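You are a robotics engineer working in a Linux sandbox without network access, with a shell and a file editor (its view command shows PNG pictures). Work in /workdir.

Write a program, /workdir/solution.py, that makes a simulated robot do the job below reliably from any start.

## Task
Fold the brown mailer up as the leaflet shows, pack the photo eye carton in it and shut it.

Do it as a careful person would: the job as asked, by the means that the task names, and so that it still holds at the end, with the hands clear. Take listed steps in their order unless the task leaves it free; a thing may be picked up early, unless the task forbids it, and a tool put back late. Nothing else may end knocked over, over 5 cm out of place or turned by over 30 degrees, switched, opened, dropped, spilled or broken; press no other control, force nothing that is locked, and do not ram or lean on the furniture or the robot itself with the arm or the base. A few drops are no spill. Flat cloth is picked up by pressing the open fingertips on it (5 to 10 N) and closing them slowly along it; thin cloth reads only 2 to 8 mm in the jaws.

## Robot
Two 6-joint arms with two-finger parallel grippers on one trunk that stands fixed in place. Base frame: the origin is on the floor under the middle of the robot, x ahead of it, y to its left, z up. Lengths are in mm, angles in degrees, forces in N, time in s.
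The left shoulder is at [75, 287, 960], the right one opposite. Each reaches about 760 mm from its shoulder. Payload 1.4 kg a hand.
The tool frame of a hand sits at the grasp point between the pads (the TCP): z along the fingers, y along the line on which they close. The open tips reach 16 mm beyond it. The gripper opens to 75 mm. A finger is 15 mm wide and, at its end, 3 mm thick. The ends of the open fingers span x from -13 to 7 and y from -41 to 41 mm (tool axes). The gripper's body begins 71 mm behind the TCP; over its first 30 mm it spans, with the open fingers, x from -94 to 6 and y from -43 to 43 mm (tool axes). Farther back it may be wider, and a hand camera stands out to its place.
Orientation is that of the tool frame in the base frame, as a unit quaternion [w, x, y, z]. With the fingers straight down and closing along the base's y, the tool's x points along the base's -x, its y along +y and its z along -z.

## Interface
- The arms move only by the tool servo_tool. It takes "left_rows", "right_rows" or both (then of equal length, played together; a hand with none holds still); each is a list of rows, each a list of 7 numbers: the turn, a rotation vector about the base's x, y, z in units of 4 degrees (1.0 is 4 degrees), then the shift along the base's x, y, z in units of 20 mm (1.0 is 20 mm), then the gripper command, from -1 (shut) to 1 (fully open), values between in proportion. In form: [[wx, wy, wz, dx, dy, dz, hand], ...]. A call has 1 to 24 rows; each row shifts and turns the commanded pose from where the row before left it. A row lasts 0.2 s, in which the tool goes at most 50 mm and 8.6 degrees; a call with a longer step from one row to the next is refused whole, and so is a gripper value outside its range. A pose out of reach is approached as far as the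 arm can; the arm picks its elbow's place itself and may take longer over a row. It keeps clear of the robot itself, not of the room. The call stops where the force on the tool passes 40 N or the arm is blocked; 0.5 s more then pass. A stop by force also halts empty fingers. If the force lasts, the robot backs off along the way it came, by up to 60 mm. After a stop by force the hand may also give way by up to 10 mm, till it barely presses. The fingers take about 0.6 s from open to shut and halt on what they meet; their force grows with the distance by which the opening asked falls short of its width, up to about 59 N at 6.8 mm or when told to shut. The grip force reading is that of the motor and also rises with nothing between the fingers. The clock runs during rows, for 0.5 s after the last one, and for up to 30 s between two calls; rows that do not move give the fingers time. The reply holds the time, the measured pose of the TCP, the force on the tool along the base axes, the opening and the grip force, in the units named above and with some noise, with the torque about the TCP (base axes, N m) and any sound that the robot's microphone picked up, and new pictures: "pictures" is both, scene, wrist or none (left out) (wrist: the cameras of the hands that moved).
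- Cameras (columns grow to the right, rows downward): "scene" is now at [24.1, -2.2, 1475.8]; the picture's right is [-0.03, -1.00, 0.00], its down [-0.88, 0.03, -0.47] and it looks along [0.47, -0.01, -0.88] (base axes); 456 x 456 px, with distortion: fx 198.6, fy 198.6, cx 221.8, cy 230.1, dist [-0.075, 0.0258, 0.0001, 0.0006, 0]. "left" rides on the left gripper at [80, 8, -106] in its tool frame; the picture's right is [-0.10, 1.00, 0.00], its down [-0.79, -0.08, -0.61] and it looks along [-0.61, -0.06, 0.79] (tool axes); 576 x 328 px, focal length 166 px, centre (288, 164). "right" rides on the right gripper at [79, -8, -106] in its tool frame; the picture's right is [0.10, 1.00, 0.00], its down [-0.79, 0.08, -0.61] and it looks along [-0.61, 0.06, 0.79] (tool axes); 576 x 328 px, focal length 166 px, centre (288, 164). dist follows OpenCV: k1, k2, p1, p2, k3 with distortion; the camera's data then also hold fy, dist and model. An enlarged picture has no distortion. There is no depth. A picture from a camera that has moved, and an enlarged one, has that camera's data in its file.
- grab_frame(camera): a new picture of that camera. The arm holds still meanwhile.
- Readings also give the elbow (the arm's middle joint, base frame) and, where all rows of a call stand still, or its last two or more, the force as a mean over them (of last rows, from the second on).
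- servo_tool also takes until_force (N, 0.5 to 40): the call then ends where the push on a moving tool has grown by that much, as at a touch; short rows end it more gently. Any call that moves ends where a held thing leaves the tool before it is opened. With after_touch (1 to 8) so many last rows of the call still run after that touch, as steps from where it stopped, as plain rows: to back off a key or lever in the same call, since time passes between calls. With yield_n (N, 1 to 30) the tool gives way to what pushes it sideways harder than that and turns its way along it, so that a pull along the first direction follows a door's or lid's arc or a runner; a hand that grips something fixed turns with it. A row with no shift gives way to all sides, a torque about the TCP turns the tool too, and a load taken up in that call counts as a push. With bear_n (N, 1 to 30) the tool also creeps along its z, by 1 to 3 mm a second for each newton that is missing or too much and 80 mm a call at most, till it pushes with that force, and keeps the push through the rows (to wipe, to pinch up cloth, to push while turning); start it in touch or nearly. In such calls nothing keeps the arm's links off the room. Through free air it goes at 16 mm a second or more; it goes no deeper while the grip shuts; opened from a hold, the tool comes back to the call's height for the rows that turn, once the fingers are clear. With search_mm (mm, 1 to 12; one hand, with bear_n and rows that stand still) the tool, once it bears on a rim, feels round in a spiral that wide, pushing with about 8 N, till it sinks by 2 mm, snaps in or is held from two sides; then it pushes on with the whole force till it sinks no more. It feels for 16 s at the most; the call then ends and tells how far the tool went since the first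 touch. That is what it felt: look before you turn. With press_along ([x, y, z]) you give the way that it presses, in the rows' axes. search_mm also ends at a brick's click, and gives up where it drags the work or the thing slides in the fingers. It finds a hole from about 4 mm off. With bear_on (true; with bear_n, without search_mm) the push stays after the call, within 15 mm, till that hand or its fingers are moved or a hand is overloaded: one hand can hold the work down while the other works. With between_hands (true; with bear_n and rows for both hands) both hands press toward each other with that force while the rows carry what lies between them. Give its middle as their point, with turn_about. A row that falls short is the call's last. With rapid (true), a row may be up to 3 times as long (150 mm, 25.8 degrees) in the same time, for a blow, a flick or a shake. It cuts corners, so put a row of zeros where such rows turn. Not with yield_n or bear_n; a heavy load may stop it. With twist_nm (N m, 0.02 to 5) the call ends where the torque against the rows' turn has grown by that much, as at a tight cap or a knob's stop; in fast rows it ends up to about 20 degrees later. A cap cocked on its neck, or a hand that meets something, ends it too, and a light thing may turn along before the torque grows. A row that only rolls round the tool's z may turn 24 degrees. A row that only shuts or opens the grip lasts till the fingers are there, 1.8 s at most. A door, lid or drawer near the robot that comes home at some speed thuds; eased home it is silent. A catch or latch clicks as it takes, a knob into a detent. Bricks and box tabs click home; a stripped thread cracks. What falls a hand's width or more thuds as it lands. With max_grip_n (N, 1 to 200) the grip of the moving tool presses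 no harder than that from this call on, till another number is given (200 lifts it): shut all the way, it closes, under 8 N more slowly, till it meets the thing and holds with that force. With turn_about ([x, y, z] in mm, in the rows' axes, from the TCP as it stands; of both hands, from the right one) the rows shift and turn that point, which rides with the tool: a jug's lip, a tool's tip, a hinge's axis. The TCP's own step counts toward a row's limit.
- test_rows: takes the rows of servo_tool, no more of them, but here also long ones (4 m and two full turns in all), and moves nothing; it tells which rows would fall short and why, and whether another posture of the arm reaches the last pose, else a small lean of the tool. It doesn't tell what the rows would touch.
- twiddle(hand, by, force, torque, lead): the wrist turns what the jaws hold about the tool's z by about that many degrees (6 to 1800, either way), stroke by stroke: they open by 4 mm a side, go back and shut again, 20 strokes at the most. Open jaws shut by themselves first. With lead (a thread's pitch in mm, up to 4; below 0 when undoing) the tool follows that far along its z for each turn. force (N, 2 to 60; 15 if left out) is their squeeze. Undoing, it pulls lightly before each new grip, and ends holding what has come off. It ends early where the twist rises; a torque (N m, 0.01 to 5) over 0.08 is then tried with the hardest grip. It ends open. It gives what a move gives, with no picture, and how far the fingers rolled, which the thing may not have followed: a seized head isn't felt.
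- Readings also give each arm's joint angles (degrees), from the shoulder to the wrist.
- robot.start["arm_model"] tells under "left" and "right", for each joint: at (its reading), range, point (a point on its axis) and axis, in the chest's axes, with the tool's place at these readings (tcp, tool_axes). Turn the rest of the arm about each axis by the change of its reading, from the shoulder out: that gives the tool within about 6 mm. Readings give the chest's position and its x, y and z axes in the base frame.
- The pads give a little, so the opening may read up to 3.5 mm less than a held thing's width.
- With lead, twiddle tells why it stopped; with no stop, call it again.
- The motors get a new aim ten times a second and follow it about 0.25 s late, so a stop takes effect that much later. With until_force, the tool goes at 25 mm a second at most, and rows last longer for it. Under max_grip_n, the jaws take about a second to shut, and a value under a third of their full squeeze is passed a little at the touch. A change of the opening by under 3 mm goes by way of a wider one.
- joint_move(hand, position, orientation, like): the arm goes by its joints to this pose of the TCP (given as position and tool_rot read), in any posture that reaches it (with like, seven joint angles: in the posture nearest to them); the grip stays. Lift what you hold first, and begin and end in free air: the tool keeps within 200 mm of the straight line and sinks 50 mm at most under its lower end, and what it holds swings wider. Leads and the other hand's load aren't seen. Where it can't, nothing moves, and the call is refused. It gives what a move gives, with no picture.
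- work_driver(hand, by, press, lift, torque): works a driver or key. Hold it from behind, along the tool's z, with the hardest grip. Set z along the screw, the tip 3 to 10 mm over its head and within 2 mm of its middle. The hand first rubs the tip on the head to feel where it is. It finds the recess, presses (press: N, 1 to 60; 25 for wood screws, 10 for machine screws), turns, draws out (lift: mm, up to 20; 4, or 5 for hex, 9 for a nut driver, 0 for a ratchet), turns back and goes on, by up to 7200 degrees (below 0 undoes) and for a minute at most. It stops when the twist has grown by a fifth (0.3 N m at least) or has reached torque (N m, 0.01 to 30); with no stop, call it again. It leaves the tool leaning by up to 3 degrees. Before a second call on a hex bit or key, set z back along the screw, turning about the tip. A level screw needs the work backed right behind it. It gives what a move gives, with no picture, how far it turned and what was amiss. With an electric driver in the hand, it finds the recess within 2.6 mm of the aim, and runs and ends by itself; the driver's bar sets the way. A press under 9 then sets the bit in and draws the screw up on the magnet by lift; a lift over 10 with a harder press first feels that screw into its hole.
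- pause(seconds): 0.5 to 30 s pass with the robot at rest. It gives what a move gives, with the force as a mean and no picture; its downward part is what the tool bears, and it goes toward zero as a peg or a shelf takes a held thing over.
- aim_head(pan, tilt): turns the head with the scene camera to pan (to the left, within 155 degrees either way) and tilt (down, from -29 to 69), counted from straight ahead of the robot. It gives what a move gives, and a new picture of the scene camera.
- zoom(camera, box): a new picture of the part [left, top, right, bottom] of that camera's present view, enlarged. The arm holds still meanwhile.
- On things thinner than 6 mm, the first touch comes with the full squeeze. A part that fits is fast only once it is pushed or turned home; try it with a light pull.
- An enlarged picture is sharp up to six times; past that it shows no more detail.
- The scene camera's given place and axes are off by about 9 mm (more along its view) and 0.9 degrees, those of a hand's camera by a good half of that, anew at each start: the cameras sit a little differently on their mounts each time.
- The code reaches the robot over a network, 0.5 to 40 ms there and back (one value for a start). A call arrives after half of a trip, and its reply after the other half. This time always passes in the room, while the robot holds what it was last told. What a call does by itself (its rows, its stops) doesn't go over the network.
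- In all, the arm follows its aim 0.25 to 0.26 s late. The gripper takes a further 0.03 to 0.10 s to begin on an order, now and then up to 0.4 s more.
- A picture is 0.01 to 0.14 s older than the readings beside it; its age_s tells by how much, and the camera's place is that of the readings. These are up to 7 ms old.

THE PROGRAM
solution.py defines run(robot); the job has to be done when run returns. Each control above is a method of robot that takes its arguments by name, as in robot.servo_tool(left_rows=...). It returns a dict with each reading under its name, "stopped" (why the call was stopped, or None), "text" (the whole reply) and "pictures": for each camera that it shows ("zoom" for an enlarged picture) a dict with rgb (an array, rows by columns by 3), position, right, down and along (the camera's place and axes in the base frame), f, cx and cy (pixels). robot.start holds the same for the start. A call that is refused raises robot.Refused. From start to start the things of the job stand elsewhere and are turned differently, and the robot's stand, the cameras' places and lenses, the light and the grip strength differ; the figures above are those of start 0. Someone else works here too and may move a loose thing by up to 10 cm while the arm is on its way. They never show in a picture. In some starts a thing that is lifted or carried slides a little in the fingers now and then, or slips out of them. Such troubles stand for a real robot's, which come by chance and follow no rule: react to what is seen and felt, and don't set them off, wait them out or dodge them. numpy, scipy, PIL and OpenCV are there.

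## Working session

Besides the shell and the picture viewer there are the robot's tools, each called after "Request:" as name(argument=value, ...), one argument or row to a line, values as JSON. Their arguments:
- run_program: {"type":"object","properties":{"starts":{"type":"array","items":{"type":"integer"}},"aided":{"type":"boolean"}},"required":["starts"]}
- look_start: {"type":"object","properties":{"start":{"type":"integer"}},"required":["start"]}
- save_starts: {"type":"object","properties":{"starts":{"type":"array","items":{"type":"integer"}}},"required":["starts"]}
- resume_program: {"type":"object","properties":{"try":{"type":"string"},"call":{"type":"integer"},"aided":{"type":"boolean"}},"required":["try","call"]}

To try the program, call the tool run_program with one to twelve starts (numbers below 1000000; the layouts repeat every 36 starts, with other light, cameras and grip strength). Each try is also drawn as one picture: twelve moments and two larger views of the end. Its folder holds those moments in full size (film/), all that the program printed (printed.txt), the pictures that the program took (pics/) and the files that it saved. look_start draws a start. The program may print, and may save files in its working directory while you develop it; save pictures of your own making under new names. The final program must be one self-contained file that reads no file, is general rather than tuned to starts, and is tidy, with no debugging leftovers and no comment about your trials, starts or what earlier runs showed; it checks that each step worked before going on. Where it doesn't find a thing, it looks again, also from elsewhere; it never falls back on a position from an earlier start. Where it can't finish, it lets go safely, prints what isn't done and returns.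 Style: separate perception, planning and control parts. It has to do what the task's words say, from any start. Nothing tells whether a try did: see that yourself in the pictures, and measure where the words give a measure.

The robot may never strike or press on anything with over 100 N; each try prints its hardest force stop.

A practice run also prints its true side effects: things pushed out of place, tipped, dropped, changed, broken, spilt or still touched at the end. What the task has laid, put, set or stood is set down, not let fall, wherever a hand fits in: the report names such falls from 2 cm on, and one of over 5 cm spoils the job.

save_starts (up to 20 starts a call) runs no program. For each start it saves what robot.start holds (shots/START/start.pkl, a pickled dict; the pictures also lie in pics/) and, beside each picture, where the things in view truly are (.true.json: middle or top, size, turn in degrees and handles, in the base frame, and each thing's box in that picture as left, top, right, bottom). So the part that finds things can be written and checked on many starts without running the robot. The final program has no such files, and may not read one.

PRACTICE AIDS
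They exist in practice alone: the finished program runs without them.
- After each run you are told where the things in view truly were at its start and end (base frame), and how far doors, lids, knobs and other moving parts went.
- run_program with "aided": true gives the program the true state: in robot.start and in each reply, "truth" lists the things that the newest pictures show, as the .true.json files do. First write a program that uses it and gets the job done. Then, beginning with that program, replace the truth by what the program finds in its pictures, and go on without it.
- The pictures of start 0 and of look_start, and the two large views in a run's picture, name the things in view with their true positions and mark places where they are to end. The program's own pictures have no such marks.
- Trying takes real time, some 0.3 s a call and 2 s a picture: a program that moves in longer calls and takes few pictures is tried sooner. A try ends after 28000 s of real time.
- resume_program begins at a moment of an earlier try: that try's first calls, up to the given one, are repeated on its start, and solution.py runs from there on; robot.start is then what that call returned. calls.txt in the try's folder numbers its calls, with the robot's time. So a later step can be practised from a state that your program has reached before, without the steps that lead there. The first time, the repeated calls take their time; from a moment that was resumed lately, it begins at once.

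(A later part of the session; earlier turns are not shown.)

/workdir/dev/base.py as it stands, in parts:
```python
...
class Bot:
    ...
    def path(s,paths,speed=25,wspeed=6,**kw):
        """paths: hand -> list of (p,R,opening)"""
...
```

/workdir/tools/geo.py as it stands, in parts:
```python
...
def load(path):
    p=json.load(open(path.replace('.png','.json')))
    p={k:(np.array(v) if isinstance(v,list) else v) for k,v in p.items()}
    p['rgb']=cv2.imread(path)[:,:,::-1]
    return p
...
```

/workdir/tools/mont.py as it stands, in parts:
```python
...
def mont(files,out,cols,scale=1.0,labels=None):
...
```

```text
truly, parts that move: brown mailer left back ear turns from 90 (shut) to 0 (open) degrees: 0 at the start, 0 to 0 on the way, 0 at the end; brown mailer left inner wall turns from 90 (shut) to 0 (open) degrees: 0 at the start, 0 to 0 on the way, 0 at the end; brown mailer left wall top turns from 90 (shut) to 0 (open) degrees: 0 at the start, 0 to 0 on the way, 0 at the end; brown mailer left outer wall turns from 90 (shut) to 0 (open) degrees: -0 at the start, -0 to -0 on the way, -0 at the end; brown mailer left lid wing turns from 90 (shut) to 0 (open) degrees: 0 at the start, 0 to 0 on the way, 0 at the end; brown mailer back wall turns from 90 (shut) to 0 (open) degrees: -0 at the start, -0 to -0 on the way, -0 at the end; brown mailer left front ear turns from 90 (shut) to 0 (open) degrees: -0 at the start, -0 to -0 on the way, -0 at the end; brown mailer lid turns from 90 (shut) to 0 (open) degrees: -0 at the start, -0 to -0 on the way, -0 at the end

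start 7: the program ran to its end; ended at 3 s after 5 calls; force stops 0; side effects: none; picture: runs/093_start7/film.png
truly, at the start (base frame, mm): brown mailer middle [396.0, 133.0, 731.0], turned -56.0 degrees; photo eye carton middle [572.0, -61.0, 743.0], turned 79.0 degrees; brown mailer inside top [399.0, 135.0, 733.0], turned -56.0 degrees; brown mailer left outer wall middle [328.0, 232.0, 731.0], turned to -0.0 degrees (shut 90.0, open 0.0); brown mailer left wall top middle [312.0, 257.0, 731.0], turned to 0.0 degrees (shut 90.0, open 0.0); brown mailer left front ear middle [264.0, 182.0, 731.0], turned to -0.0 degrees (shut 90.0, open 0.0); brown mailer left inner wall middle [295.0, 281.0, 731.0], turned to 0.0 degrees (shut 90.0, open 0.0); brown mailer left back ear middle [399.0, 274.0, 731.0], turned to 0.0 degrees (shut 90.0, open 0.0); brown mailer front wall middle [327.0, 87.0, 731.0], turned to 0.0 degrees (shut 90.0, open 0.0); brown mailer back wall middle [465.0, 180.0, 731.0], turned to -0.0 degrees (shut 90.0, open 0.0); brown mailer left lid wing middle [476.0, 310.0, 731.0], turned to 0.0 degrees (shut 90.0, open 0.0); brown mailer lid middle [532.0, 225.0, 731.0], turned to -0.0 degrees (shut 90.0, open 0.0); brown mailer right outer wall middle [463.0, 34.0, 731.0], turned to -0.0 degrees (shut 90.0, open 0.0); brown mailer right front ear middle [392.0, -8.0, 731.0], turned to -0.0 degrees (shut 90.0, open 0.0); brown mailer right back ear middle [528.0, 84.0, 731.0], turned to 0.0 degrees (shut 90.0, open 0.0); brown mailer right wall top middle [480.0, 9.0, 731.0], turned to 0.0 degrees (shut 90.0, open 0.0)
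truly, at the end (base frame, mm): brown mailer middle [396.0, 133.0, 731.0], turned -56.0 degrees; photo eye carton middle [572.0, -61.0, 743.0], turned 79.0 degrees; brown mailer inside top [399.0, 135.0, 733.0], turned -56.0 degrees; brown mailer left inner wall middle [295.0, 281.0, 731.0], turned to 0.0 degrees (shut 90.0, open 0.0); brown mailer left wall top middle [312.0, 257.0, 731.0], turned to 0.0 degrees (shut 90.0, open 0.0); brown mailer left outer wall middle [328.0, 232.0, 731.0], turned to -0.0 degrees (shut 90.0, open 0.0); brown mailer left back ear middle [399.0, 274.0, 731.0], turned to 0.0 degrees (shut 90.0, open 0.0); brown mailer left lid wing middle [476.0, 310.0, 731.0], turned to 0.0 degrees (shut 90.0, open 0.0); brown mailer left front ear middle [264.0, 182.0, 731.0], turned to -0.0 degrees (shut 90.0, open 0.0); leaflet middle [629.0, 506.0, 863.0], turned -49.0 degrees; brown mailer back wall middle [465.0, 180.0, 731.0], turned to -0.0 degrees (shut 90.0, open 0.0); brown mailer lid middle [532.0, 225.0, 731.0], turned to -0.0 degrees (shut 90.0, open 0.0)
truly, parts that move: brown mailer left outer wall turns from 90 (shut) to 0 (open) degrees: -0 at the start, -0 to -0 on the way, -0 at the end; brown mailer left wall top turns from 90 (shut) to 0 (open) degrees: 0 at the start, 0 to 0 on the way, 0 at the end; brown mailer left front ear turns from 90 (shut) to 0 (open) degrees: -0 at the start, -0 to -0 on the way, -0 at the end; brown mailer left inner wall turns from 90 (shut) to 0 (open) degrees: 0 at the start, 0 to 0 on the way, 0 at the end; brown mailer left back ear turns from 90 (shut) to 0 (open) degrees: 0 at the start, 0 to 0 on the way, 0 at the end; brown mailer front wall turns from 90 (shut) to 0 (open) degrees: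 0 at the start, 0 to 0 on the way, 0 at the end; brown mailer back wall turns from 90 (shut) to 0 (open) degrees: -0 at the start, -0 to -0 on the way, -0 at the end; brown mailer left lid wing turns from 90 (shut) to 0 (open) degrees: 0 at the start, 0 to 0 on the way, 0 at the end

start 8: the program ran to its end; ended at 3 s after 5 calls; force stops 0; side effects: none; picture: runs/093_start8/film.png
truly, at the start (base frame, mm): brown mailer middle [393.0, -56.0, 731.0], turned -69.0 degrees; photo eye carton middle [570.0, -178.0, 743.0], turned -173.0 degrees; brown mailer inside top [397.0, -54.0, 733.0], turned -69.0 degrees; brown mailer right front ear middle [358.0, -192.0, 731.0], turned to -0.0 degrees (shut 90.0, open 0.0); brown mailer left front ear middle [276.0, 21.0, 731.0], turned to -0.0 degrees (shut 90.0, open 0.0); brown mailer left wall top middle [339.0, 84.0, 731.0], turned to 0.0 degrees (shut 90.0, open 0.0); brown mailer left outer wall middle [350.0, 56.0, 731.0], turned to -0.0 degrees (shut 90.0, open 0.0); brown mailer left inner wall middle [328.0, 111.0, 731.0], turned to 0.0 degrees (shut 90.0, open 0.0); brown mailer right outer wall middle [437.0, -168.0, 731.0], turned to -0.0 degrees (shut 90.0, open 0.0); brown mailer right wall top middle [447.0, -196.0, 731.0], turned to 0.0 degrees (shut 90.0, open 0.0); brown mailer front wall middle [316.0, -86.0, 731.0], turned to 0.0 degrees (shut 90.0, open 0.0); brown mailer right inner wall middle [458.0, -223.0, 731.0], turned to 0.0 degrees (shut 90.0, open 0.0); brown mailer left back ear middle [428.0, 81.0, 731.0], turned to 0.0 degrees (shut 90.0, open 0.0); brown mailer right back ear middle [511.0, -133.0, 731.0], turned to -0.0 degrees (shut 90.0, open 0.0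); brown mailer back wall middle [471.0, -26.0, 731.0], turned to -0.0 degrees (shut 90.0, open 0.0); brown mailer left lid wing middle [511.0, 98.0, 731.0], turned to 0.0 degrees (shut 90.0, open 0.0)
truly, at the end (base frame, mm): brown mailer middle [393.0, -56.0, 731.0], turned -69.0 degrees; photo eye carton middle [570.0, -178.0, 743.0], turned -173.0 degrees; brown mailer inside top [397.0, -54.0, 733.0], turned -69.0 degrees; brown mailer right front ear middle [358.0, -192.0, 731.0], turned to -0.0 degrees (shut 90.0, open 0.0); brown mailer right inner wall middle [458.0, -223.0, 731.0], turned to 0.0 degrees (shut 90.0, open 0.0); brown mailer right wall top middle [447.0, -196.0, 731.0], turned to 0.0 degrees (shut 90.0, open 0.0); brown mailer right outer wall middle [437.0, -168.0, 731.0], turned to -0.0 degrees (shut 90.0, open 0.0); leaflet middle [598.0, 313.0, 863.0], turned -46.0 degrees; brown mailer left inner wall middle [328.0, 111.0, 731.0], turned to 0.0 degrees (shut 90.0, open 0.0); brown mailer front wall middle [316.0, -86.0, 731.0], turned to 0.0 degrees (shut 90.0, open 0.0)
truly, parts that move: brown mailer right front ear turns from 90 (shut) to 0 (open) degrees: -0 at the start, -0 to -0 on the way, -0 at the end; brown mailer left front ear turns from 90 (shut) to 0 (open) degrees: -0 at the start, -0 to -0 on the way, -0 at the end; brown mailer left wall top turns from 90 (shut) to 0 (open) degrees: 0 at the start, 0 to 0 on the way, 0 at the end; brown mailer left outer wall turns from 90 (shut) to 0 (open) degrees: -0 at the start, -0 to -0 on the way, -0 at the end; brown mailer left inner wall turns from 90 (shut) to 0 (open) degrees: 0 at the start, 0 to 0 on the way, 0 at the end; brown mailer right outer wall turns from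 90 (shut) to 0 (open) degrees: -0 at the start, -0 to -0 on the way, -0 at the end; brown mailer right wall top turns from 90 (shut) to 0 (open) degrees: 0 at the start, 0 to 0 on the way, 0 at the end; brown mailer front wall turns from 90 (shut) to 0 (open) degrees: 0 at the start, 0 to 0 on the way, 0 at the end

start 9: the program ran to its end; ended at 3 s after 5 calls; force stops 0; side effects: none; picture: runs/093_start9/film.png
truly, at the start (base frame, mm): brown mailer middle [263.0, 36.0, 731.0], turned -35.0 degrees; photo eye carton middle [553.0, -154.0, 743.0], turned -144.0 degrees; brown mailer inside top [265.0, 39.0, 733.0], turned -35.0 degrees; brown mailer back wall middle [311.0, 104.0, 731.0], turned to -0.0 degrees (shut 90.0, open 0.0); brown mailer lid middle [358.0, 170.0, 731.0], turned to -0.0 degrees (shut 90.0, open 0.0); brown mailer right back ear middle [404.0, 37.0, 731.0], turned to 0.0 degrees (shut 90.0, open 0.0); brown mailer right lid wing middle [441.0, 113.0, 731.0], turned to 0.0 degrees (shut 90.0, open 0.0); brown mailer left back ear middle [217.0, 169.0, 731.0], turned to 0.0 degrees (shut 90.0, open 0.0); brown mailer right outer wall middle [361.0, -33.0, 731.0], turned to -0.0 degrees (shut 90.0, open 0.0); brown mailer left lid wing middle [276.0, 230.0, 731.0], turned to 0.0 degrees (shut 90.0, open 0.0); brown mailer left outer wall middle [165.0, 105.0, 731.0], turned to -0.0 degrees (shut 90.0, open 0.0); brown mailer right wall top middle [385.0, -50.0, 731.0], turned to 0.0 degrees (shut 90.0, open 0.0); brown mailer front wall middle [215.0, -31.0, 731.0], turned to 0.0 degrees (shut 90.0, open 0.0); brown mailer tuck flap middle [403.0, 234.0, 731.0], turned to -0.0 degrees (shut 90.0, open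 0.0); brown mailer right inner wall middle [409.0, -67.0, 731.0], turned to 0.0 degrees (shut 90.0, open 0.0); brown mailer right front ear middle [309.0, -97.0, 731.0], turned to -0.0 degrees (shut 90.0, open 0.0)
truly, at the end (base frame, mm): brown mailer middle [263.0, 36.0, 731.0], turned -35.0 degrees; photo eye carton middle [553.0, -154.0, 743.0], turned -144.0 degrees; brown mailer inside top [265.0, 39.0, 733.0], turned -35.0 degrees; brown mailer left lid wing middle [276.0, 230.0, 731.0], turned to 0.0 degrees (shut 90.0, open 0.0); brown mailer tuck flap middle [403.0, 234.0, 731.0], turned to -0.0 degrees (shut 90.0, open 0.0); brown mailer left back ear middle [217.0, 169.0, 731.0], turned to 0.0 degrees (shut 90.0, open 0.0); brown mailer lid middle [358.0, 170.0, 731.0], turned to -0.0 degrees (shut 90.0, open 0.0); brown mailer right front ear middle [309.0, -97.0, 731.0], turned to -0.0 degrees (shut 90.0, open 0.0); leaflet middle [625.0, 359.0, 863.0], turned -38.0 degrees; brown mailer left outer wall middle [165.0, 105.0, 731.0], turned to -0.0 degrees (shut 90.0, open 0.0); brown mailer back wall middle [311.0, 104.0, 731.0], turned to -0.0 degrees (shut 90.0, open 0.0)
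truly, parts that move: brown mailer back wall turns from 90 (shut) to 0 (open) degrees: -0 at the start, -0 to -0 on the way, -0 at the end; brown mailer lid turns from 90 (shut) to 0 (open) degrees: -0 at the start, -0 to -0 on the way, -0 at the end; brown mailer right back ear turns from 90 (shut) to 0 (open) degrees: 0 at the start, 0 to 0 on the way, 0 at the end; brown mailer right lid wing turns from 90 (shut) to 0 (open) degrees: 0 at the start, 0 to 0 on the way, 0 at the end; brown mailer left back ear turns from 90 (shut) to 0 (open) degrees: 0 at the start, 0 to 0 on the way, 0 at the end; brown mailer right outer wall turns from 90 (shut) to 0 (open) degrees: -0 at the start, -0 to -0 on the way, -0 at the end; brown mailer left lid wing turns from 90 (shut) to 0 (open) degrees: 0 at the start, 0 to 0 on the way, 0 at the end; brown mailer left outer wall turns from 90 (shut) to 0 (open) degrees: -0 at the start, -0 to -0 on the way, -0 at the end

start 10: the program ran to its end; ended at 3 s after 5 calls; force stops 0; side effects: none; picture: runs/093_start10/film.png
truly, at the start (base frame, mm): brown mailer middle [376.0, 81.0, 731.0], turned 15.0 degrees; photo eye carton middle [524.0, -151.0, 743.0], turned -152.0 degrees; brown mailer inside top [375.0, 85.0, 733.0], turned 15.0 degrees; brown mailer back wall middle [355.0, 162.0, 731.0], turned to -0.0 degrees (shut 90.0, open 0.0); brown mailer left back ear middle [245.0, 131.0, 731.0], turned to 0.0 degrees (shut 90.0, open 0.0); brown mailer left outer wall middle [260.0, 51.0, 731.0], turned to -0.0 degrees (shut 90.0, open 0.0); brown mailer left lid wing middle [236.0, 216.0, 731.0], turned to 0.0 degrees (shut 90.0, open 0.0); brown mailer lid middle [335.0, 240.0, 731.0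], turned to -0.0 degrees (shut 90.0, open 0.0); brown mailer left wall top middle [231.0, 43.0, 731.0], turned to 0.0 degrees (shut 90.0, open 0.0); brown mailer left inner wall middle [203.0, 36.0, 731.0], turned to 0.0 degrees (shut 90.0, open 0.0); brown mailer front wall middle [397.0, 1.0, 731.0], turned to 0.0 degrees (shut 90.0, open 0.0); brown mailer left front ear middle [286.0, -27.0, 731.0], turned to -0.0 degrees (shut 90.0, open 0.0); brown mailer right back ear middle [466.0, 189.0, 731.0], turned to 0.0 degrees (shut 90.0, open 0.0); brown mailer tuck flap middle [315.0, 316.0, 731.0], turned to -0.0 degrees (shut 90.0, open 0.0); brown mailer right lid wing middle [432.0, 267.0, 731.0], turned to 0.0 degrees (shut 90.0, open 0.0); brown mailer right outer wall middle [492.0, 112.0, 731.0], turned to -0.0 degrees (shut 90.0, open 0.0)
truly, at the end (base frame, mm): brown mailer middle [376.0, 81.0, 731.0], turned 15.0 degrees; photo eye carton middle [524.0, -151.0, 743.0], turned -152.0 degrees; brown mailer inside top [375.0, 85.0, 733.0], turned 15.0 degrees; brown mailer tuck flap middle [315.0, 316.0, 731.0], turned to -0.0 degrees (shut 90.0, open 0.0); brown mailer lid middle [335.0, 240.0, 731.0], turned to -0.0 degrees (shut 90.0, open 0.0); brown mailer left lid wing middle [236.0, 216.0, 731.0], turned to 0.0 degrees (shut 90.0, open 0.0); brown mailer right lid wing middle [432.0, 267.0, 731.0], turned to 0.0 degrees (shut 90.0, open 0.0); brown mailer back wall middle [355.0, 162.0, 731.0], turned to -0.0 degrees (shut 90.0, open 0.0); brown mailer left back ear middle [245.0, 131.0, 731.0], turned to 0.0 degrees (shut 90.0, open 0.0); leaflet middle [630.0, 386.0, 863.0], turned -32.0 degrees; brown mailer right back ear middle [466.0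, 189.0, 731.0], turned to 0.0 degrees (shut 90.0, open 0.0)
truly, parts that move: brown mailer back wall turns from 90 (shut) to 0 (open) degrees: -0 at the start, -0 to -0 on the way, -0 at the end; brown mailer left back ear turns from 90 (shut) to 0 (open) degrees: 0 at the start, 0 to 0 on the way, 0 at the end; brown mailer left outer wall turns from 90 (shut) to 0 (open) degrees: -0 at the start, -0 to -0 on the way, -0 at the end; brown mailer left lid wing turns from 90 (shut) to 0 (open) degrees: 0 at the start, 0 to 0 on the way, 0 at the end; brown mailer lid turns from 90 (shut) to 0 (open) degrees: -0 at the start, -0 to -0 on the way, -0 at the end; brown mailer left wall top turns from 90 (shut) to 0 (open) degrees: 0 at the start, 0 to 0 on the way, 0 at the end; brown mailer left inner wall turns from 90 (shut) to 0 (open) degrees: 0 at the start, 0 to 0 on the way, 0 at the end; brown mailer front wall turns from 90 (shut) to 0 (open) degrees: 0 at the start, 0 to 0 on the way, 0 at the end

start 11: the program ran to its end; ended at 3 s after 5 calls; force stops 0; side effects: none; picture: runs/093_start11/film.png
truly, at the start (base frame, mm): brown mailer middle [360.0, -55.0, 731.0], turned -55.0 degrees; photo eye carton middle [531.0, -270.0, 743.0], turned 168.0 degrees; brown mailer inside top [363.0, -53.0, 733.0], turned -55.0 degrees; brown mailer left wall top middle [273.0, 67.0, 731.0], turned to 0.0 degrees (shut 90.0, open 0.0); brown mailer left outer wall middle [290.0, 43.0, 731.0], turned to -0.0 degrees (shut 90.0, open 0.0); brown mailer left inner wall middle [256.0, 91.0, 731.0], turned to 0.0 degrees (shut 90.0, open 0.0); brown mailer left front ear middle [227.0, -8.0, 731.0], turned to -0.0 degrees (shut 90.0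, open 0.0); brown mailer left back ear middle [360.0, 86.0, 731.0], turned to 0.0 degrees (shut 90.0, open 0.0); brown mailer right front ear middle [359.0, -196.0, 731.0], turned to -0.0 degrees (shut 90.0, open 0.0); brown mailer front wall middle [292.0, -103.0, 731.0], turned to 0.0 degrees (shut 90.0, open 0.0); brown mailer back wall middle [428.0, -7.0, 731.0], turned to -0.0 degrees (shut 90.0, open 0.0); brown mailer left lid wing middle [437.0, 123.0, 731.0], turned to 0.0 degrees (shut 90.0, open 0.0); brown mailer right outer wall middle [429.0, -153.0, 731.0], turned to -0.0 degrees (shut 90.0, open 0.0); brown mailer right wall top middle [446.0, -177.0, 731.0], turned to 0.0 degrees (shut 90.0, open 0.0); brown mailer right inner wall middle [463.0, -201.0, 731.0], turned to 0.0 degrees (shut 90.0, open 0.0); brown mailer lid middle [494.0, 40.0, 731.0], turned to -0.0 degrees (shut 90.0, open 0.0)
truly, at the end (base frame, mm): brown mailer middle [360.0, -55.0, 731.0], turned -55.0 degrees; photo eye carton middle [531.0, -270.0, 743.0], turned 168.0 degrees; brown mailer inside top [363.0, -53.0, 733.0], turned -55.0 degrees; brown mailer right front ear middle [359.0, -196.0, 731.0], turned to -0.0 degrees (shut 90.0, open 0.0); brown mailer right inner wall middle [463.0, -201.0, 731.0], turned to 0.0 degrees (shut 90.0, open 0.0); brown mailer right wall top middle [446.0, -177.0, 731.0], turned to 0.0 degrees (shut 90.0, open 0.0); brown mailer right outer wall middle [429.0, -153.0, 731.0], turned to -0.0 degrees (shut 90.0, open 0.0); brown mailer front wall middle [292.0, -103.0, 731.0], turned to 0.0 degrees (shut 90.0, open 0.0); leaflet middle [609.0, 299.0, 863.0], turned -38.0 degrees; brown mailer left inner wall middle [256.0, 91.0,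 731.0], turned to 0.0 degrees (shut 90.0, open 0.0)
truly, parts that move: brown mailer left wall top turns from 90 (shut) to 0 (open) degrees: 0 at the start, 0 to 0 on the way, 0 at the end; brown mailer left outer wall turns from 90 (shut) to 0 (open) degrees: -0 at the start, -0 to -0 on the way, -0 at the end; brown mailer left inner wall turns from 90 (shut) to 0 (open) degrees: 0 at the start, 0 to 0 on the way, 0 at the end; brown mailer left front ear turns from 90 (shut) to 0 (open) degrees: -0 at the start, -0 to -0 on the way, -0 at the end; brown mailer left back ear turns from 90 (shut) to 0 (open) degrees: 0 at the start, 0 to 0 on the way, 0 at the end; brown mailer right front ear turns from 90 (shut) to 0 (open) degrees: -0 at the start, -0 to -0 on the way, -0 at the end; brown mailer front wall turns from 90 (shut) to 0 (open) degrees: 0 at the start, 0 to 0 on the way, 0 at the end; brown mailer back wall turns from 90 (shut) to 0 (open) degrees: -0 at the start, -0 to -0 on the way, -0 at the end
```

Request:
run_program(
  starts=[12,13,14,15,16,17],
  aided=true,
)

```text
start 12: the program ran to its end; ended at 3 s after 5 calls; force stops 0; side effects: none; picture: runs/094_start12/film.png
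truly, at the start (base frame, mm): brown mailer middle [262.0, 99.0, 731.0], turned -25.0 degrees; photo eye carton middle [529.0, -119.0, 743.0], turned -109.0 degrees; brown mailer inside top [264.0, 102.0, 733.0], turned -25.0 degrees; brown mailer back wall middle [297.0, 174.0, 731.0], turned to -0.0 degrees (shut 90.0, open 0.0); brown mailer lid middle [331.0, 248.0, 731.0], turned to -0.0 degrees (shut 90.0, open 0.0); brown mailer right back ear middle [401.0, 125.0, 731.0], turned to 0.0 degrees (shut 90.0, open 0.0); brown mailer left back ear middle [193.0, 221.0, 731.0], turned to 0.0 degrees (shut 90.0, open 0.0); brown mailer right outer wall middle [371.0, 48.0, 731.0], turned to -0.0 degrees (shut 90.0, open 0.0); brown mailer right lid wing middle [424.0, 207.0, 731.0], turned to 0.0 degrees (shut 90.0, open 0.0); brown mailer left outer wall middle [153.0, 149.0, 731.0], turned to -0.0 degrees (shut 90.0, open 0.0); brown mailer front wall middle [228.0, 24.0, 731.0], turned to 0.0 degrees (shut 90.0, open 0.0); brown mailer left lid wing middle [240.0, 292.0, 731.0], turned to 0.0 degrees (shut 90.0, open 0.0); brown mailer right wall top middle [398.0, 36.0, 731.0], turned to 0.0 degrees (shut 90.0, open 0.0); brown mailer tuck flap middle [364.0, 319.0, 731.0], turned to -0.0 degrees (shut 90.0, open 0.0); brown mailer right front ear middle [332.0, -23.0, 731.0], turned to -0.0 degrees (shut 90.0, open 0.0); brown mailer right inner wall middle [425.0, 24.0, 731.0], turned to 0.0 degrees (shut 90.0, open 0.0)
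truly, at the end (base frame, mm): brown mailer middle [262.0, 99.0, 731.0], turned -25.0 degrees; photo eye carton middle [529.0, -119.0, 743.0], turned -109.0 degrees; brown mailer inside top [264.0, 102.0, 733.0], turned -25.0 degrees; brown mailer left lid wing middle [240.0, 292.0, 731.0], turned to 0.0 degrees (shut 90.0, open 0.0); brown mailer tuck flap middle [364.0, 319.0, 731.0], turned to -0.0 degrees (shut 90.0, open 0.0); brown mailer lid middle [331.0, 248.0, 731.0], turned to -0.0 degrees (shut 90.0, open 0.0); brown mailer left back ear middle [193.0, 221.0, 731.0], turned to 0.0 degrees (shut 90.0, open 0.0); brown mailer back wall middle [297.0, 174.0, 731.0], turned to -0.0 degrees (shut 90.0, open 0.0); brown mailer right lid wing middle [424.0, 207.0, 731.0], turned to 0.0 degrees (shut 90.0, open 0.0); leaflet middle [603.0, 387.0, 863.0], turned -50.0 degrees; brown mailer left outer wall middle [153.0, 149.0, 731.0], turned to -0.0 degrees (shut 90.0, open 0.0)
truly, parts that move: brown mailer back wall turns from 90 (shut) to 0 (open) degrees: -0 at the start, -0 to -0 on the way, -0 at the end; brown mailer lid turns from 90 (shut) to 0 (open) degrees: -0 at the start, -0 to -0 on the way, -0 at the end; brown mailer right back ear turns from 90 (shut) to 0 (open) degrees: 0 at the start, 0 to 0 on the way, 0 at the end; brown mailer left back ear turns from 90 (shut) to 0 (open) degrees: 0 at the start, 0 to 0 on the way, 0 at the end; brown mailer right outer wall turns from 90 (shut) to 0 (open) degrees: -0 at the start, -0 to -0 on the way, -0 at the end; brown mailer right lid wing turns from 90 (shut) to 0 (open) degrees: 0 at the start, 0 to 0 on the way, 0 at the end; brown mailer left outer wall turns from 90 (shut) to 0 (open) degrees: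 -0 at the start, -0 to -0 on the way, -0 at the end; brown mailer front wall turns from 90 (shut) to 0 (open) degrees: 0 at the start, 0 to 0 on the way, 0 at the end

start 13: the program ran to its end; ended at 2 s after 5 calls; force stops 0; side effects: none; picture: runs/094_start13/film.png
truly, at the start (base frame, mm): brown mailer middle [393.0, 168.0, 731.0], turned -80.0 degrees; photo eye carton middle [558.0, -59.0, 743.0], turned -128.0 degrees; brown mailer inside top [397.0, 168.0, 733.0], turned -80.0 degrees; brown mailer front wall middle [312.0, 154.0, 731.0], turned to 0.0 degrees (shut 90.0, open 0.0); brown mailer left front ear middle [293.0, 267.0, 731.0], turned to -0.0 degrees (shut 90.0, open 0.0); brown mailer left outer wall middle [373.0, 286.0, 731.0], turned to -0.0 degrees (shut 90.0, open 0.0); brown mailer left wall top middle [368.0, 315.0, 731.0], turned to 0.0 degrees (shut 90.0, open 0.0); brown mailer left inner wall middle [363.0, 344.0, 731.0], turned to 0.0 degrees (shut 90.0, open 0.0); brown mailer back wall middle [475.0, 182.0, 731.0], turned to -0.0 degrees (shut 90.0, open 0.0); brown mailer left back ear middle [454.0, 295.0, 731.0], turned to 0.0 degrees (shut 90.0, open 0.0); brown mailer right front ear middle [332.0, 41.0, 731.0], turned to -0.0 degrees (shut 90.0, open 0.0); brown mailer right outer wall middle [414.0, 49.0, 731.0], turned to -0.0 degrees (shut 90.0, open 0.0); brown mailer right wall top middle [419.0, 20.0, 731.0], turned to 0.0 degrees (shut 90.0, open 0.0); brown mailer right back ear middle [493.0, 69.0, 731.0], turned to 0.0 degrees (shut 90.0, open 0.0); brown mailer lid middle [556.0, 196.0, 731.0], turned to -0.0 degrees (shut 90.0, open 0.0); brown mailer left lid wing middle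 [540.0, 296.0, 731.0], turned to 0.0 degrees (shut 90.0, open 0.0)
truly, at the end (base frame, mm): brown mailer middle [393.0, 168.0, 731.0], turned -80.0 degrees; photo eye carton middle [558.0, -59.0, 743.0], turned -128.0 degrees; brown mailer inside top [397.0, 168.0, 733.0], turned -80.0 degrees; brown mailer left inner wall middle [363.0, 344.0, 731.0], turned to 0.0 degrees (shut 90.0, open 0.0); leaflet middle [503.0, 535.0, 863.0], turned -27.0 degrees; brown mailer left wall top middle [368.0, 315.0, 731.0], turned to 0.0 degrees (shut 90.0, open 0.0); brown mailer left front ear middle [293.0, 267.0, 731.0], turned to -0.0 degrees (shut 90.0, open 0.0); brown mailer left outer wall middle [373.0, 286.0, 731.0], turned to -0.0 degrees (shut 90.0, open 0.0); brown mailer left back ear middle [454.0, 295.0, 731.0], turned to 0.0 degrees (shut 90.0, open 0.0); brown mailer front wall middle [312.0, 154.0, 731.0], turned to 0.0 degrees (shut 90.0, open 0.0); brown mailer left lid wing middle [540.0, 296.0, 731.0], turned to 0.0 degrees (shut 90.0, open 0.0); brown mailer back wall middle [475.0, 182.0, 731.0], turned to -0.0 degrees (shut 90.0, open 0.0)
truly, parts that move: brown mailer front wall turns from 90 (shut) to 0 (open) degrees: 0 at the start, 0 to 0 on the way, 0 at the end; brown mailer left front ear turns from 90 (shut) to 0 (open) degrees: -0 at the start, -0 to -0 on the way, -0 at the end; brown mailer left outer wall turns from 90 (shut) to 0 (open) degrees: -0 at the start, -0 to -0 on the way, -0 at the end; brown mailer left wall top turns from 90 (shut) to 0 (open) degrees: 0 at the start, 0 to 0 on the way, 0 at the end; brown mailer left inner wall turns from 90 (shut) to 0 (open) degrees: 0 at the start, 0 to 0 on the way, 0 at the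 end; brown mailer back wall turns from 90 (shut) to 0 (open) degrees: -0 at the start, -0 to -0 on the way, -0 at the end; brown mailer left back ear turns from 90 (shut) to 0 (open) degrees: 0 at the start, 0 to 0 on the way, 0 at the end; brown mailer right front ear turns from 90 (shut) to 0 (open) degrees: -0 at the start, -0 to -0 on the way, -0 at the end

start 14: the program ran to its end; ended at 3 s after 5 calls; force stops 0; side effects: none; picture: runs/094_start14/film.png
truly, at the start (base frame, mm): brown mailer middle [382.0, 86.0, 731.0], turned -81.0 degrees; photo eye carton middle [549.0, -175.0, 743.0], turned 117.0 degrees; brown mailer inside top [386.0, 86.0, 733.0], turned -81.0 degrees; brown mailer left front ear middle [283.0, 185.0, 731.0], turned to -0.0 degrees (shut 90.0, open 0.0); brown mailer front wall middle [301.0, 72.0, 731.0], turned to 0.0 degrees (shut 90.0, open 0.0); brown mailer left outer wall middle [363.0, 204.0, 731.0], turned to -0.0 degrees (shut 90.0, open 0.0); brown mailer left wall top middle [358.0, 233.0, 731.0], turned to 0.0 degrees (shut 90.0, open 0.0); brown mailer left inner wall middle [353.0, 262.0, 731.0], turned to 0.0 degrees (shut 90.0, open 0.0); brown mailer left back ear middle [444.0, 212.0, 731.0], turned to 0.0 degrees (shut 90.0, open 0.0); brown mailer back wall middle [465.0, 99.0, 731.0], turned to -0.0 degrees (shut 90.0, open 0.0); brown mailer right front ear middle [321.0, -41.0, 731.0], turned to -0.0 degrees (shut 90.0, open 0.0); brown mailer right outer wall middle [402.0, -33.0, 731.0], turned to -0.0 degrees (shut 90.0, open 0.0); brown mailer left lid wing middle [529.0, 212.0, 731.0], turned to 0.0 degrees (shut 90.0, open 0.0); brown mailer right wall top middle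 [407.0, -62.0, 731.0], turned to 0.0 degrees (shut 90.0, open 0.0); brown mailer right back ear middle [482.0, -14.0, 731.0], turned to 0.0 degrees (shut 90.0, open 0.0); brown mailer lid middle [545.0, 112.0, 731.0], turned to -0.0 degrees (shut 90.0, open 0.0)
truly, at the end (base frame, mm): brown mailer middle [382.0, 86.0, 731.0], turned -81.0 degrees; photo eye carton middle [549.0, -175.0, 743.0], turned 117.0 degrees; brown mailer inside top [386.0, 86.0, 733.0], turned -81.0 degrees; brown mailer left inner wall middle [353.0, 262.0, 731.0], turned to 0.0 degrees (shut 90.0, open 0.0); brown mailer left wall top middle [358.0, 233.0, 731.0], turned to 0.0 degrees (shut 90.0, open 0.0); brown mailer left front ear middle [283.0, 185.0, 731.0], turned to -0.0 degrees (shut 90.0, open 0.0); brown mailer left outer wall middle [363.0, 204.0, 731.0], turned to -0.0 degrees (shut 90.0, open 0.0); leaflet middle [595.0, 368.0, 863.0], turned -39.0 degrees; brown mailer left back ear middle [444.0, 212.0, 731.0], turned to 0.0 degrees (shut 90.0, open 0.0)
truly, parts that move: brown mailer left front ear turns from 90 (shut) to 0 (open) degrees: -0 at the start, -0 to -0 on the way, -0 at the end; brown mailer front wall turns from 90 (shut) to 0 (open) degrees: 0 at the start, 0 to 0 on the way, 0 at the end; brown mailer left outer wall turns from 90 (shut) to 0 (open) degrees: -0 at the start, -0 to -0 on the way, -0 at the end; brown mailer left wall top turns from 90 (shut) to 0 (open) degrees: 0 at the start, 0 to 0 on the way, 0 at the end; brown mailer left inner wall turns from 90 (shut) to 0 (open) degrees: 0 at the start, 0 to 0 on the way, 0 at the end; brown mailer left back ear turns from 90 (shut) to 0 (open) degrees: 0 at the start, 0 to 0 on the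 way, 0 at the end; brown mailer back wall turns from 90 (shut) to 0 (open) degrees: -0 at the start, -0 to -0 on the way, -0 at the end; brown mailer right front ear turns from 90 (shut) to 0 (open) degrees: -0 at the start, -0 to -0 on the way, -0 at the end

start 15: the program ran to its end; ended at 2 s after 5 calls; force stops 0; side effects: none; picture: runs/094_start15/film.png
truly, at the start (base frame, mm): brown mailer middle [346.0, 192.0, 731.0], turned -65.0 degrees; photo eye carton middle [676.0, -92.0, 743.0], turned -143.0 degrees; brown mailer inside top [349.0, 194.0, 733.0], turned -65.0 degrees; brown mailer left outer wall middle [295.0, 301.0, 731.0], turned to -0.0 degrees (shut 90.0, open 0.0); brown mailer left wall top middle [283.0, 328.0, 731.0], turned to 0.0 degrees (shut 90.0, open 0.0); brown mailer left back ear middle [372.0, 330.0, 731.0], turned to 0.0 degrees (shut 90.0, open 0.0); brown mailer left inner wall middle [271.0, 355.0, 731.0], turned to 0.0 degrees (shut 90.0, open 0.0); brown mailer left front ear middle [223.0, 262.0, 731.0], turned to -0.0 degrees (shut 90.0, open 0.0); brown mailer back wall middle [421.0, 227.0, 731.0], turned to -0.0 degrees (shut 90.0, open 0.0); brown mailer front wall middle [270.0, 157.0, 731.0], turned to 0.0 degrees (shut 90.0, open 0.0); brown mailer left lid wing middle [454.0, 353.0, 731.0], turned to 0.0 degrees (shut 90.0, open 0.0); brown mailer lid middle [495.0, 261.0, 731.0], turned to -0.0 degrees (shut 90.0, open 0.0); brown mailer right outer wall middle [396.0, 83.0, 731.0], turned to -0.0 degrees (shut 90.0, open 0.0); brown mailer right back ear middle [468.0, 122.0, 731.0], turned to 0.0 degrees (shut 90.0, open 0.0); brown mailer right front ear middle [319.0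, 54.0, 731.0], turned to -0.0 degrees (shut 90.0, open 0.0); brown mailer tuck flap middle [566.0, 293.0, 731.0], turned to -0.0 degrees (shut 90.0, open 0.0)
truly, at the end (base frame, mm): brown mailer middle [346.0, 192.0, 731.0], turned -65.0 degrees; photo eye carton middle [676.0, -92.0, 743.0], turned -143.0 degrees; brown mailer inside top [349.0, 194.0, 733.0], turned -65.0 degrees; brown mailer left inner wall middle [271.0, 355.0, 731.0], turned to 0.0 degrees (shut 90.0, open 0.0); brown mailer left wall top middle [283.0, 328.0, 731.0], turned to 0.0 degrees (shut 90.0, open 0.0); brown mailer left outer wall middle [295.0, 301.0, 731.0], turned to -0.0 degrees (shut 90.0, open 0.0); brown mailer left back ear middle [372.0, 330.0, 731.0], turned to 0.0 degrees (shut 90.0, open 0.0); brown mailer left front ear middle [223.0, 262.0, 731.0], turned to -0.0 degrees (shut 90.0, open 0.0); brown mailer left lid wing middle [454.0, 353.0, 731.0], turned to 0.0 degrees (shut 90.0, open 0.0); brown mailer back wall middle [421.0, 227.0, 731.0], turned to -0.0 degrees (shut 90.0, open 0.0); brown mailer front wall middle [270.0, 157.0, 731.0], turned to 0.0 degrees (shut 90.0, open 0.0); brown mailer lid middle [495.0, 261.0, 731.0], turned to -0.0 degrees (shut 90.0, open 0.0); brown mailer tuck flap middle [566.0, 293.0, 731.0], turned to -0.0 degrees (shut 90.0, open 0.0)
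truly, parts that move: brown mailer left outer wall turns from 90 (shut) to 0 (open) degrees: -0 at the start, -0 to -0 on the way, -0 at the end; brown mailer left wall top turns from 90 (shut) to 0 (open) degrees: 0 at the start, 0 to 0 on the way, 0 at the end; brown mailer left back ear turns from 90 (shut) to 0 (open) degrees: 0 at the start, 0 to 0 on the way, 0 at the end; brown mailer left inner wall turns from 90 (shut) to 0 (open) degrees: 0 at the start, 0 to 0 on the way, 0 at the end; brown mailer left front ear turns from 90 (shut) to 0 (open) degrees: -0 at the start, -0 to -0 on the way, -0 at the end; brown mailer back wall turns from 90 (shut) to 0 (open) degrees: -0 at the start, -0 to -0 on the way, -0 at the end; brown mailer front wall turns from 90 (shut) to 0 (open) degrees: 0 at the start, 0 to 0 on the way, 0 at the end; brown mailer left lid wing turns from 90 (shut) to 0 (open) degrees: 0 at the start, 0 to 0 on the way, 0 at the end

start 16: the program ran to its end; ended at 3 s after 5 calls; force stops 0; side effects: none; picture: runs/094_start16/film.png
truly, at the start (base frame, mm): brown mailer middle [370.0, 98.0, 731.0], turned -34.0 degrees; photo eye carton middle [521.0, -144.0, 743.0], turned 138.0 degrees; brown mailer inside top [372.0, 101.0, 733.0], turned -34.0 degrees; brown mailer back wall middle [416.0, 167.0, 731.0], turned to -0.0 degrees (shut 90.0, open 0.0); brown mailer left back ear middle [320.0, 230.0, 731.0], turned to 0.0 degrees (shut 90.0, open 0.0); brown mailer left outer wall middle [270.0, 165.0, 731.0], turned to -0.0 degrees (shut 90.0, open 0.0); brown mailer left wall top middle [245.0, 181.0, 731.0], turned to 0.0 degrees (shut 90.0, open 0.0); brown mailer lid middle [461.0, 235.0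, 731.0], turned to -0.0 degrees (shut 90.0, open 0.0); brown mailer left lid wing middle [377.0, 292.0, 731.0], turned to 0.0 degrees (shut 90.0, open 0.0); brown mailer front wall middle [324.0, 29.0, 731.0], turned to 0.0 degrees (shut 90.0, open 0.0); brown mailer left inner wall middle [221.0, 197.0, 731.0], turned to 0.0 degrees (shut 90.0, open 0.0); brown mailer left front ear middle [229.0, 94.0, 731.0], turned to -0.0 degrees (shut 90.0, open 0.0); brown mailer right back ear middle [510.0, 102.0, 731.0], turned to 0.0 degrees (shut 90.0, open 0.0); brown mailer right outer wall middle [469.0, 31.0, 731.0], turned to -0.0 degrees (shut 90.0, open 0.0); brown mailer right lid wing middle [546.0, 180.0, 731.0], turned to 0.0 degrees (shut 90.0, open 0.0); brown mailer tuck flap middle [504.0, 299.0, 731.0], turned to -0.0 degrees (shut 90.0, open 0.0)
truly, at the end (base frame, mm): brown mailer middle [370.0, 98.0, 731.0], turned -34.0 degrees; photo eye carton middle [521.0, -144.0, 743.0], turned 138.0 degrees; brown mailer inside top [372.0, 101.0, 733.0], turned -34.0 degrees; brown mailer left lid wing middle [377.0, 292.0, 731.0], turned to 0.0 degrees (shut 90.0, open 0.0); brown mailer left back ear middle [320.0, 230.0, 731.0], turned to 0.0 degrees (shut 90.0, open 0.0); brown mailer left inner wall middle [221.0, 197.0, 731.0], turned to 0.0 degrees (shut 90.0, open 0.0); brown mailer left wall top middle [245.0, 181.0, 731.0], turned to 0.0 degrees (shut 90.0, open 0.0); brown mailer left outer wall middle [270.0, 165.0, 731.0], turned to -0.0 degrees (shut 90.0, open 0.0); brown mailer tuck flap middle [504.0, 299.0, 731.0], turned to -0.0 degrees (shut 90.0, open 0.0); brown mailer lid middle [461.0, 235.0, 731.0], turned to -0.0 degrees (shut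 90.0, open 0.0); brown mailer back wall middle [416.0, 167.0, 731.0], turned to -0.0 degrees (shut 90.0, open 0.0); brown mailer left front ear middle [229.0, 94.0, 731.0], turned to -0.0 degrees (shut 90.0, open 0.0); leaflet middle [663.0, 458.0, 863.0], turned -45.0 degrees
truly, parts that move: brown mailer back wall turns from 90 (shut) to 0 (open) degrees: -0 at the start, -0 to -0 on the way, -0 at the end; brown mailer left back ear turns from 90 (shut) to 0 (open) degrees: 0 at the start, 0 to 0 on the way, 0 at the end; brown mailer left outer wall turns from 90 (shut) to 0 (open) degrees: -0 at the start, -0 to -0 on the way, -0 at the end; brown mailer left wall top turns from 90 (shut) to 0 (open) degrees: 0 at the start, 0 to 0 on the way, 0 at the end; brown mailer lid turns from 90 (shut) to 0 (open) degrees: -0 at the start, -0 to -0 on the way, -0 at the end; brown mailer left lid wing turns from 90 (shut) to 0 (open) degrees: 0 at the start, 0 to 0 on the way, 0 at the end; brown mailer front wall turns from 90 (shut) to 0 (open) degrees: 0 at the start, 0 to 0 on the way, 0 at the end; brown mailer left inner wall turns from 90 (shut) to 0 (open) degrees: 0 at the start, 0 to 0 on the way, 0 at the end

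start 17: the program ran to its end; ended at 3 s after 5 calls; force stops 0; side effects: none; picture: runs/094_start17/film.png
truly, at the start (base frame, mm): brown mailer middle [414.0, 113.0, 731.0], turned -25.0 degrees; photo eye carton middle [643.0, -137.0, 743.0], turned 58.0 degrees; brown mailer inside top [416.0, 116.0, 733.0], turned -25.0 degrees; brown mailer left outer wall middle [305.0, 163.0, 731.0], turned to -0.0 degrees (shut 90.0, open 0.0); brown mailer left back ear middle [344.0, 235.0, 731.0], turned to 0.0 degrees (shut 90.0, open 0.0); brown mailer left wall top middle [278.0, 175.0, 731.0], turned to 0.0 degrees (shut 90.0, open 0.0); brown mailer back wall middle [449.0, 188.0, 731.0], turned to -0.0 degrees (shut 90.0, open 0.0); brown mailer left inner wall middle [252.0, 188.0, 731.0], turned to 0.0 degrees (shut 90.0, open 0.0); brown mailer left front ear middle [276.0, 86.0, 731.0], turned to -0.0 degrees (shut 90.0, open 0.0); brown mailer left lid wing middle [392.0, 305.0, 731.0], turned to 0.0 degrees (shut 90.0, open 0.0); brown mailer front wall middle [380.0, 37.0, 731.0], turned to 0.0 degrees (shut 90.0, open 0.0); brown mailer lid middle [483.0, 262.0, 731.0], turned to -0.0 degrees (shut 90.0, open 0.0); brown mailer right back ear middle [553.0, 139.0, 731.0], turned to 0.0 degrees (shut 90.0, open 0.0); brown mailer right outer wall middle [523.0, 62.0, 731.0], turned to -0.0 degrees (shut 90.0, open 0.0); brown mailer tuck flap middle [516.0, 333.0, 731.0], turned to -0.0 degrees (shut 90.0, open 0.0); brown mailer right lid wing middle [576.0, 221.0, 731.0], turned to 0.0 degrees (shut 90.0, open 0.0)
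truly, at the end (base frame, mm): brown mailer middle [414.0, 113.0, 731.0], turned -25.0 degrees; photo eye carton middle [643.0, -137.0, 743.0], turned 58.0 degrees; brown mailer inside top [416.0, 116.0, 733.0], turned -25.0 degrees; brown mailer left lid wing middle [392.0, 305.0, 731.0], turned to 0.0 degrees (shut 90.0, open 0.0); brown mailer left back ear middle [344.0, 235.0, 731.0], turned to 0.0 degrees (shut 90.0, open 0.0); brown mailer left inner wall middle [252.0, 188.0, 731.0], turned to 0.0 degrees (shut 90.0, open 0.0); brown mailer left wall top middle [278.0, 175.0, 731.0], turned to 0.0 degrees (shut 90.0, open 0.0); brown mailer tuck flap middle [516.0, 333.0, 731.0], turned to -0.0 degrees (shut 90.0, open 0.0); brown mailer left outer wall middle [305.0, 163.0, 731.0], turned to -0.0 degrees (shut 90.0, open 0.0); brown mailer lid middle [483.0, 262.0, 731.0], turned to -0.0 degrees (shut 90.0, open 0.0); brown mailer back wall middle [449.0, 188.0, 731.0], turned to -0.0 degrees (shut 90.0, open 0.0); brown mailer left front ear middle [276.0, 86.0, 731.0], turned to -0.0 degrees (shut 90.0, open 0.0)
truly, parts that move: brown mailer left outer wall turns from 90 (shut) to 0 (open) degrees: -0 at the start, -0 to -0 on the way, -0 at the end; brown mailer left back ear turns from 90 (shut) to 0 (open) degrees: 0 at the start, 0 to 0 on the way, 0 at the end; brown mailer left wall top turns from 90 (shut) to 0 (open) degrees: 0 at the start, 0 to 0 on the way, 0 at the end; brown mailer back wall turns from 90 (shut) to 0 (open) degrees: -0 at the start, -0 to -0 on the way, -0 at the end; brown mailer left inner wall turns from 90 (shut) to 0 (open) degrees: 0 at the start, 0 to 0 on the way, 0 at the end; brown mailer left front ear turns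 from 90 (shut) to 0 (open) degrees: -0 at the start, -0 to -0 on the way, -0 at the end; brown mailer left lid wing turns from 90 (shut) to 0 (open) degrees: 0 at the start, 0 to 0 on the way, 0 at the end; brown mailer front wall turns from 90 (shut) to 0 (open) degrees: 0 at the start, 0 to 0 on the way, 0 at the end
```

```bash
cd /workdir; for f in runs/*/look.pkl; do n=$(echo $f | sed -E 's/.*start([0-9]+).*/\1/'); cp $f data/look$n.pkl; done; python3 - <<'E'
import pickle,sys; sys.path.insert(0,'tools'); from mont import mont
mont([pickle.load(open(f'data/look{s}.pkl','rb'))['wide']['pictures']['zoom']['rgb'][...,::-1].copy() for s in range(18)],'v/a.png',6,.55)
E
```

```text
(no output)
```

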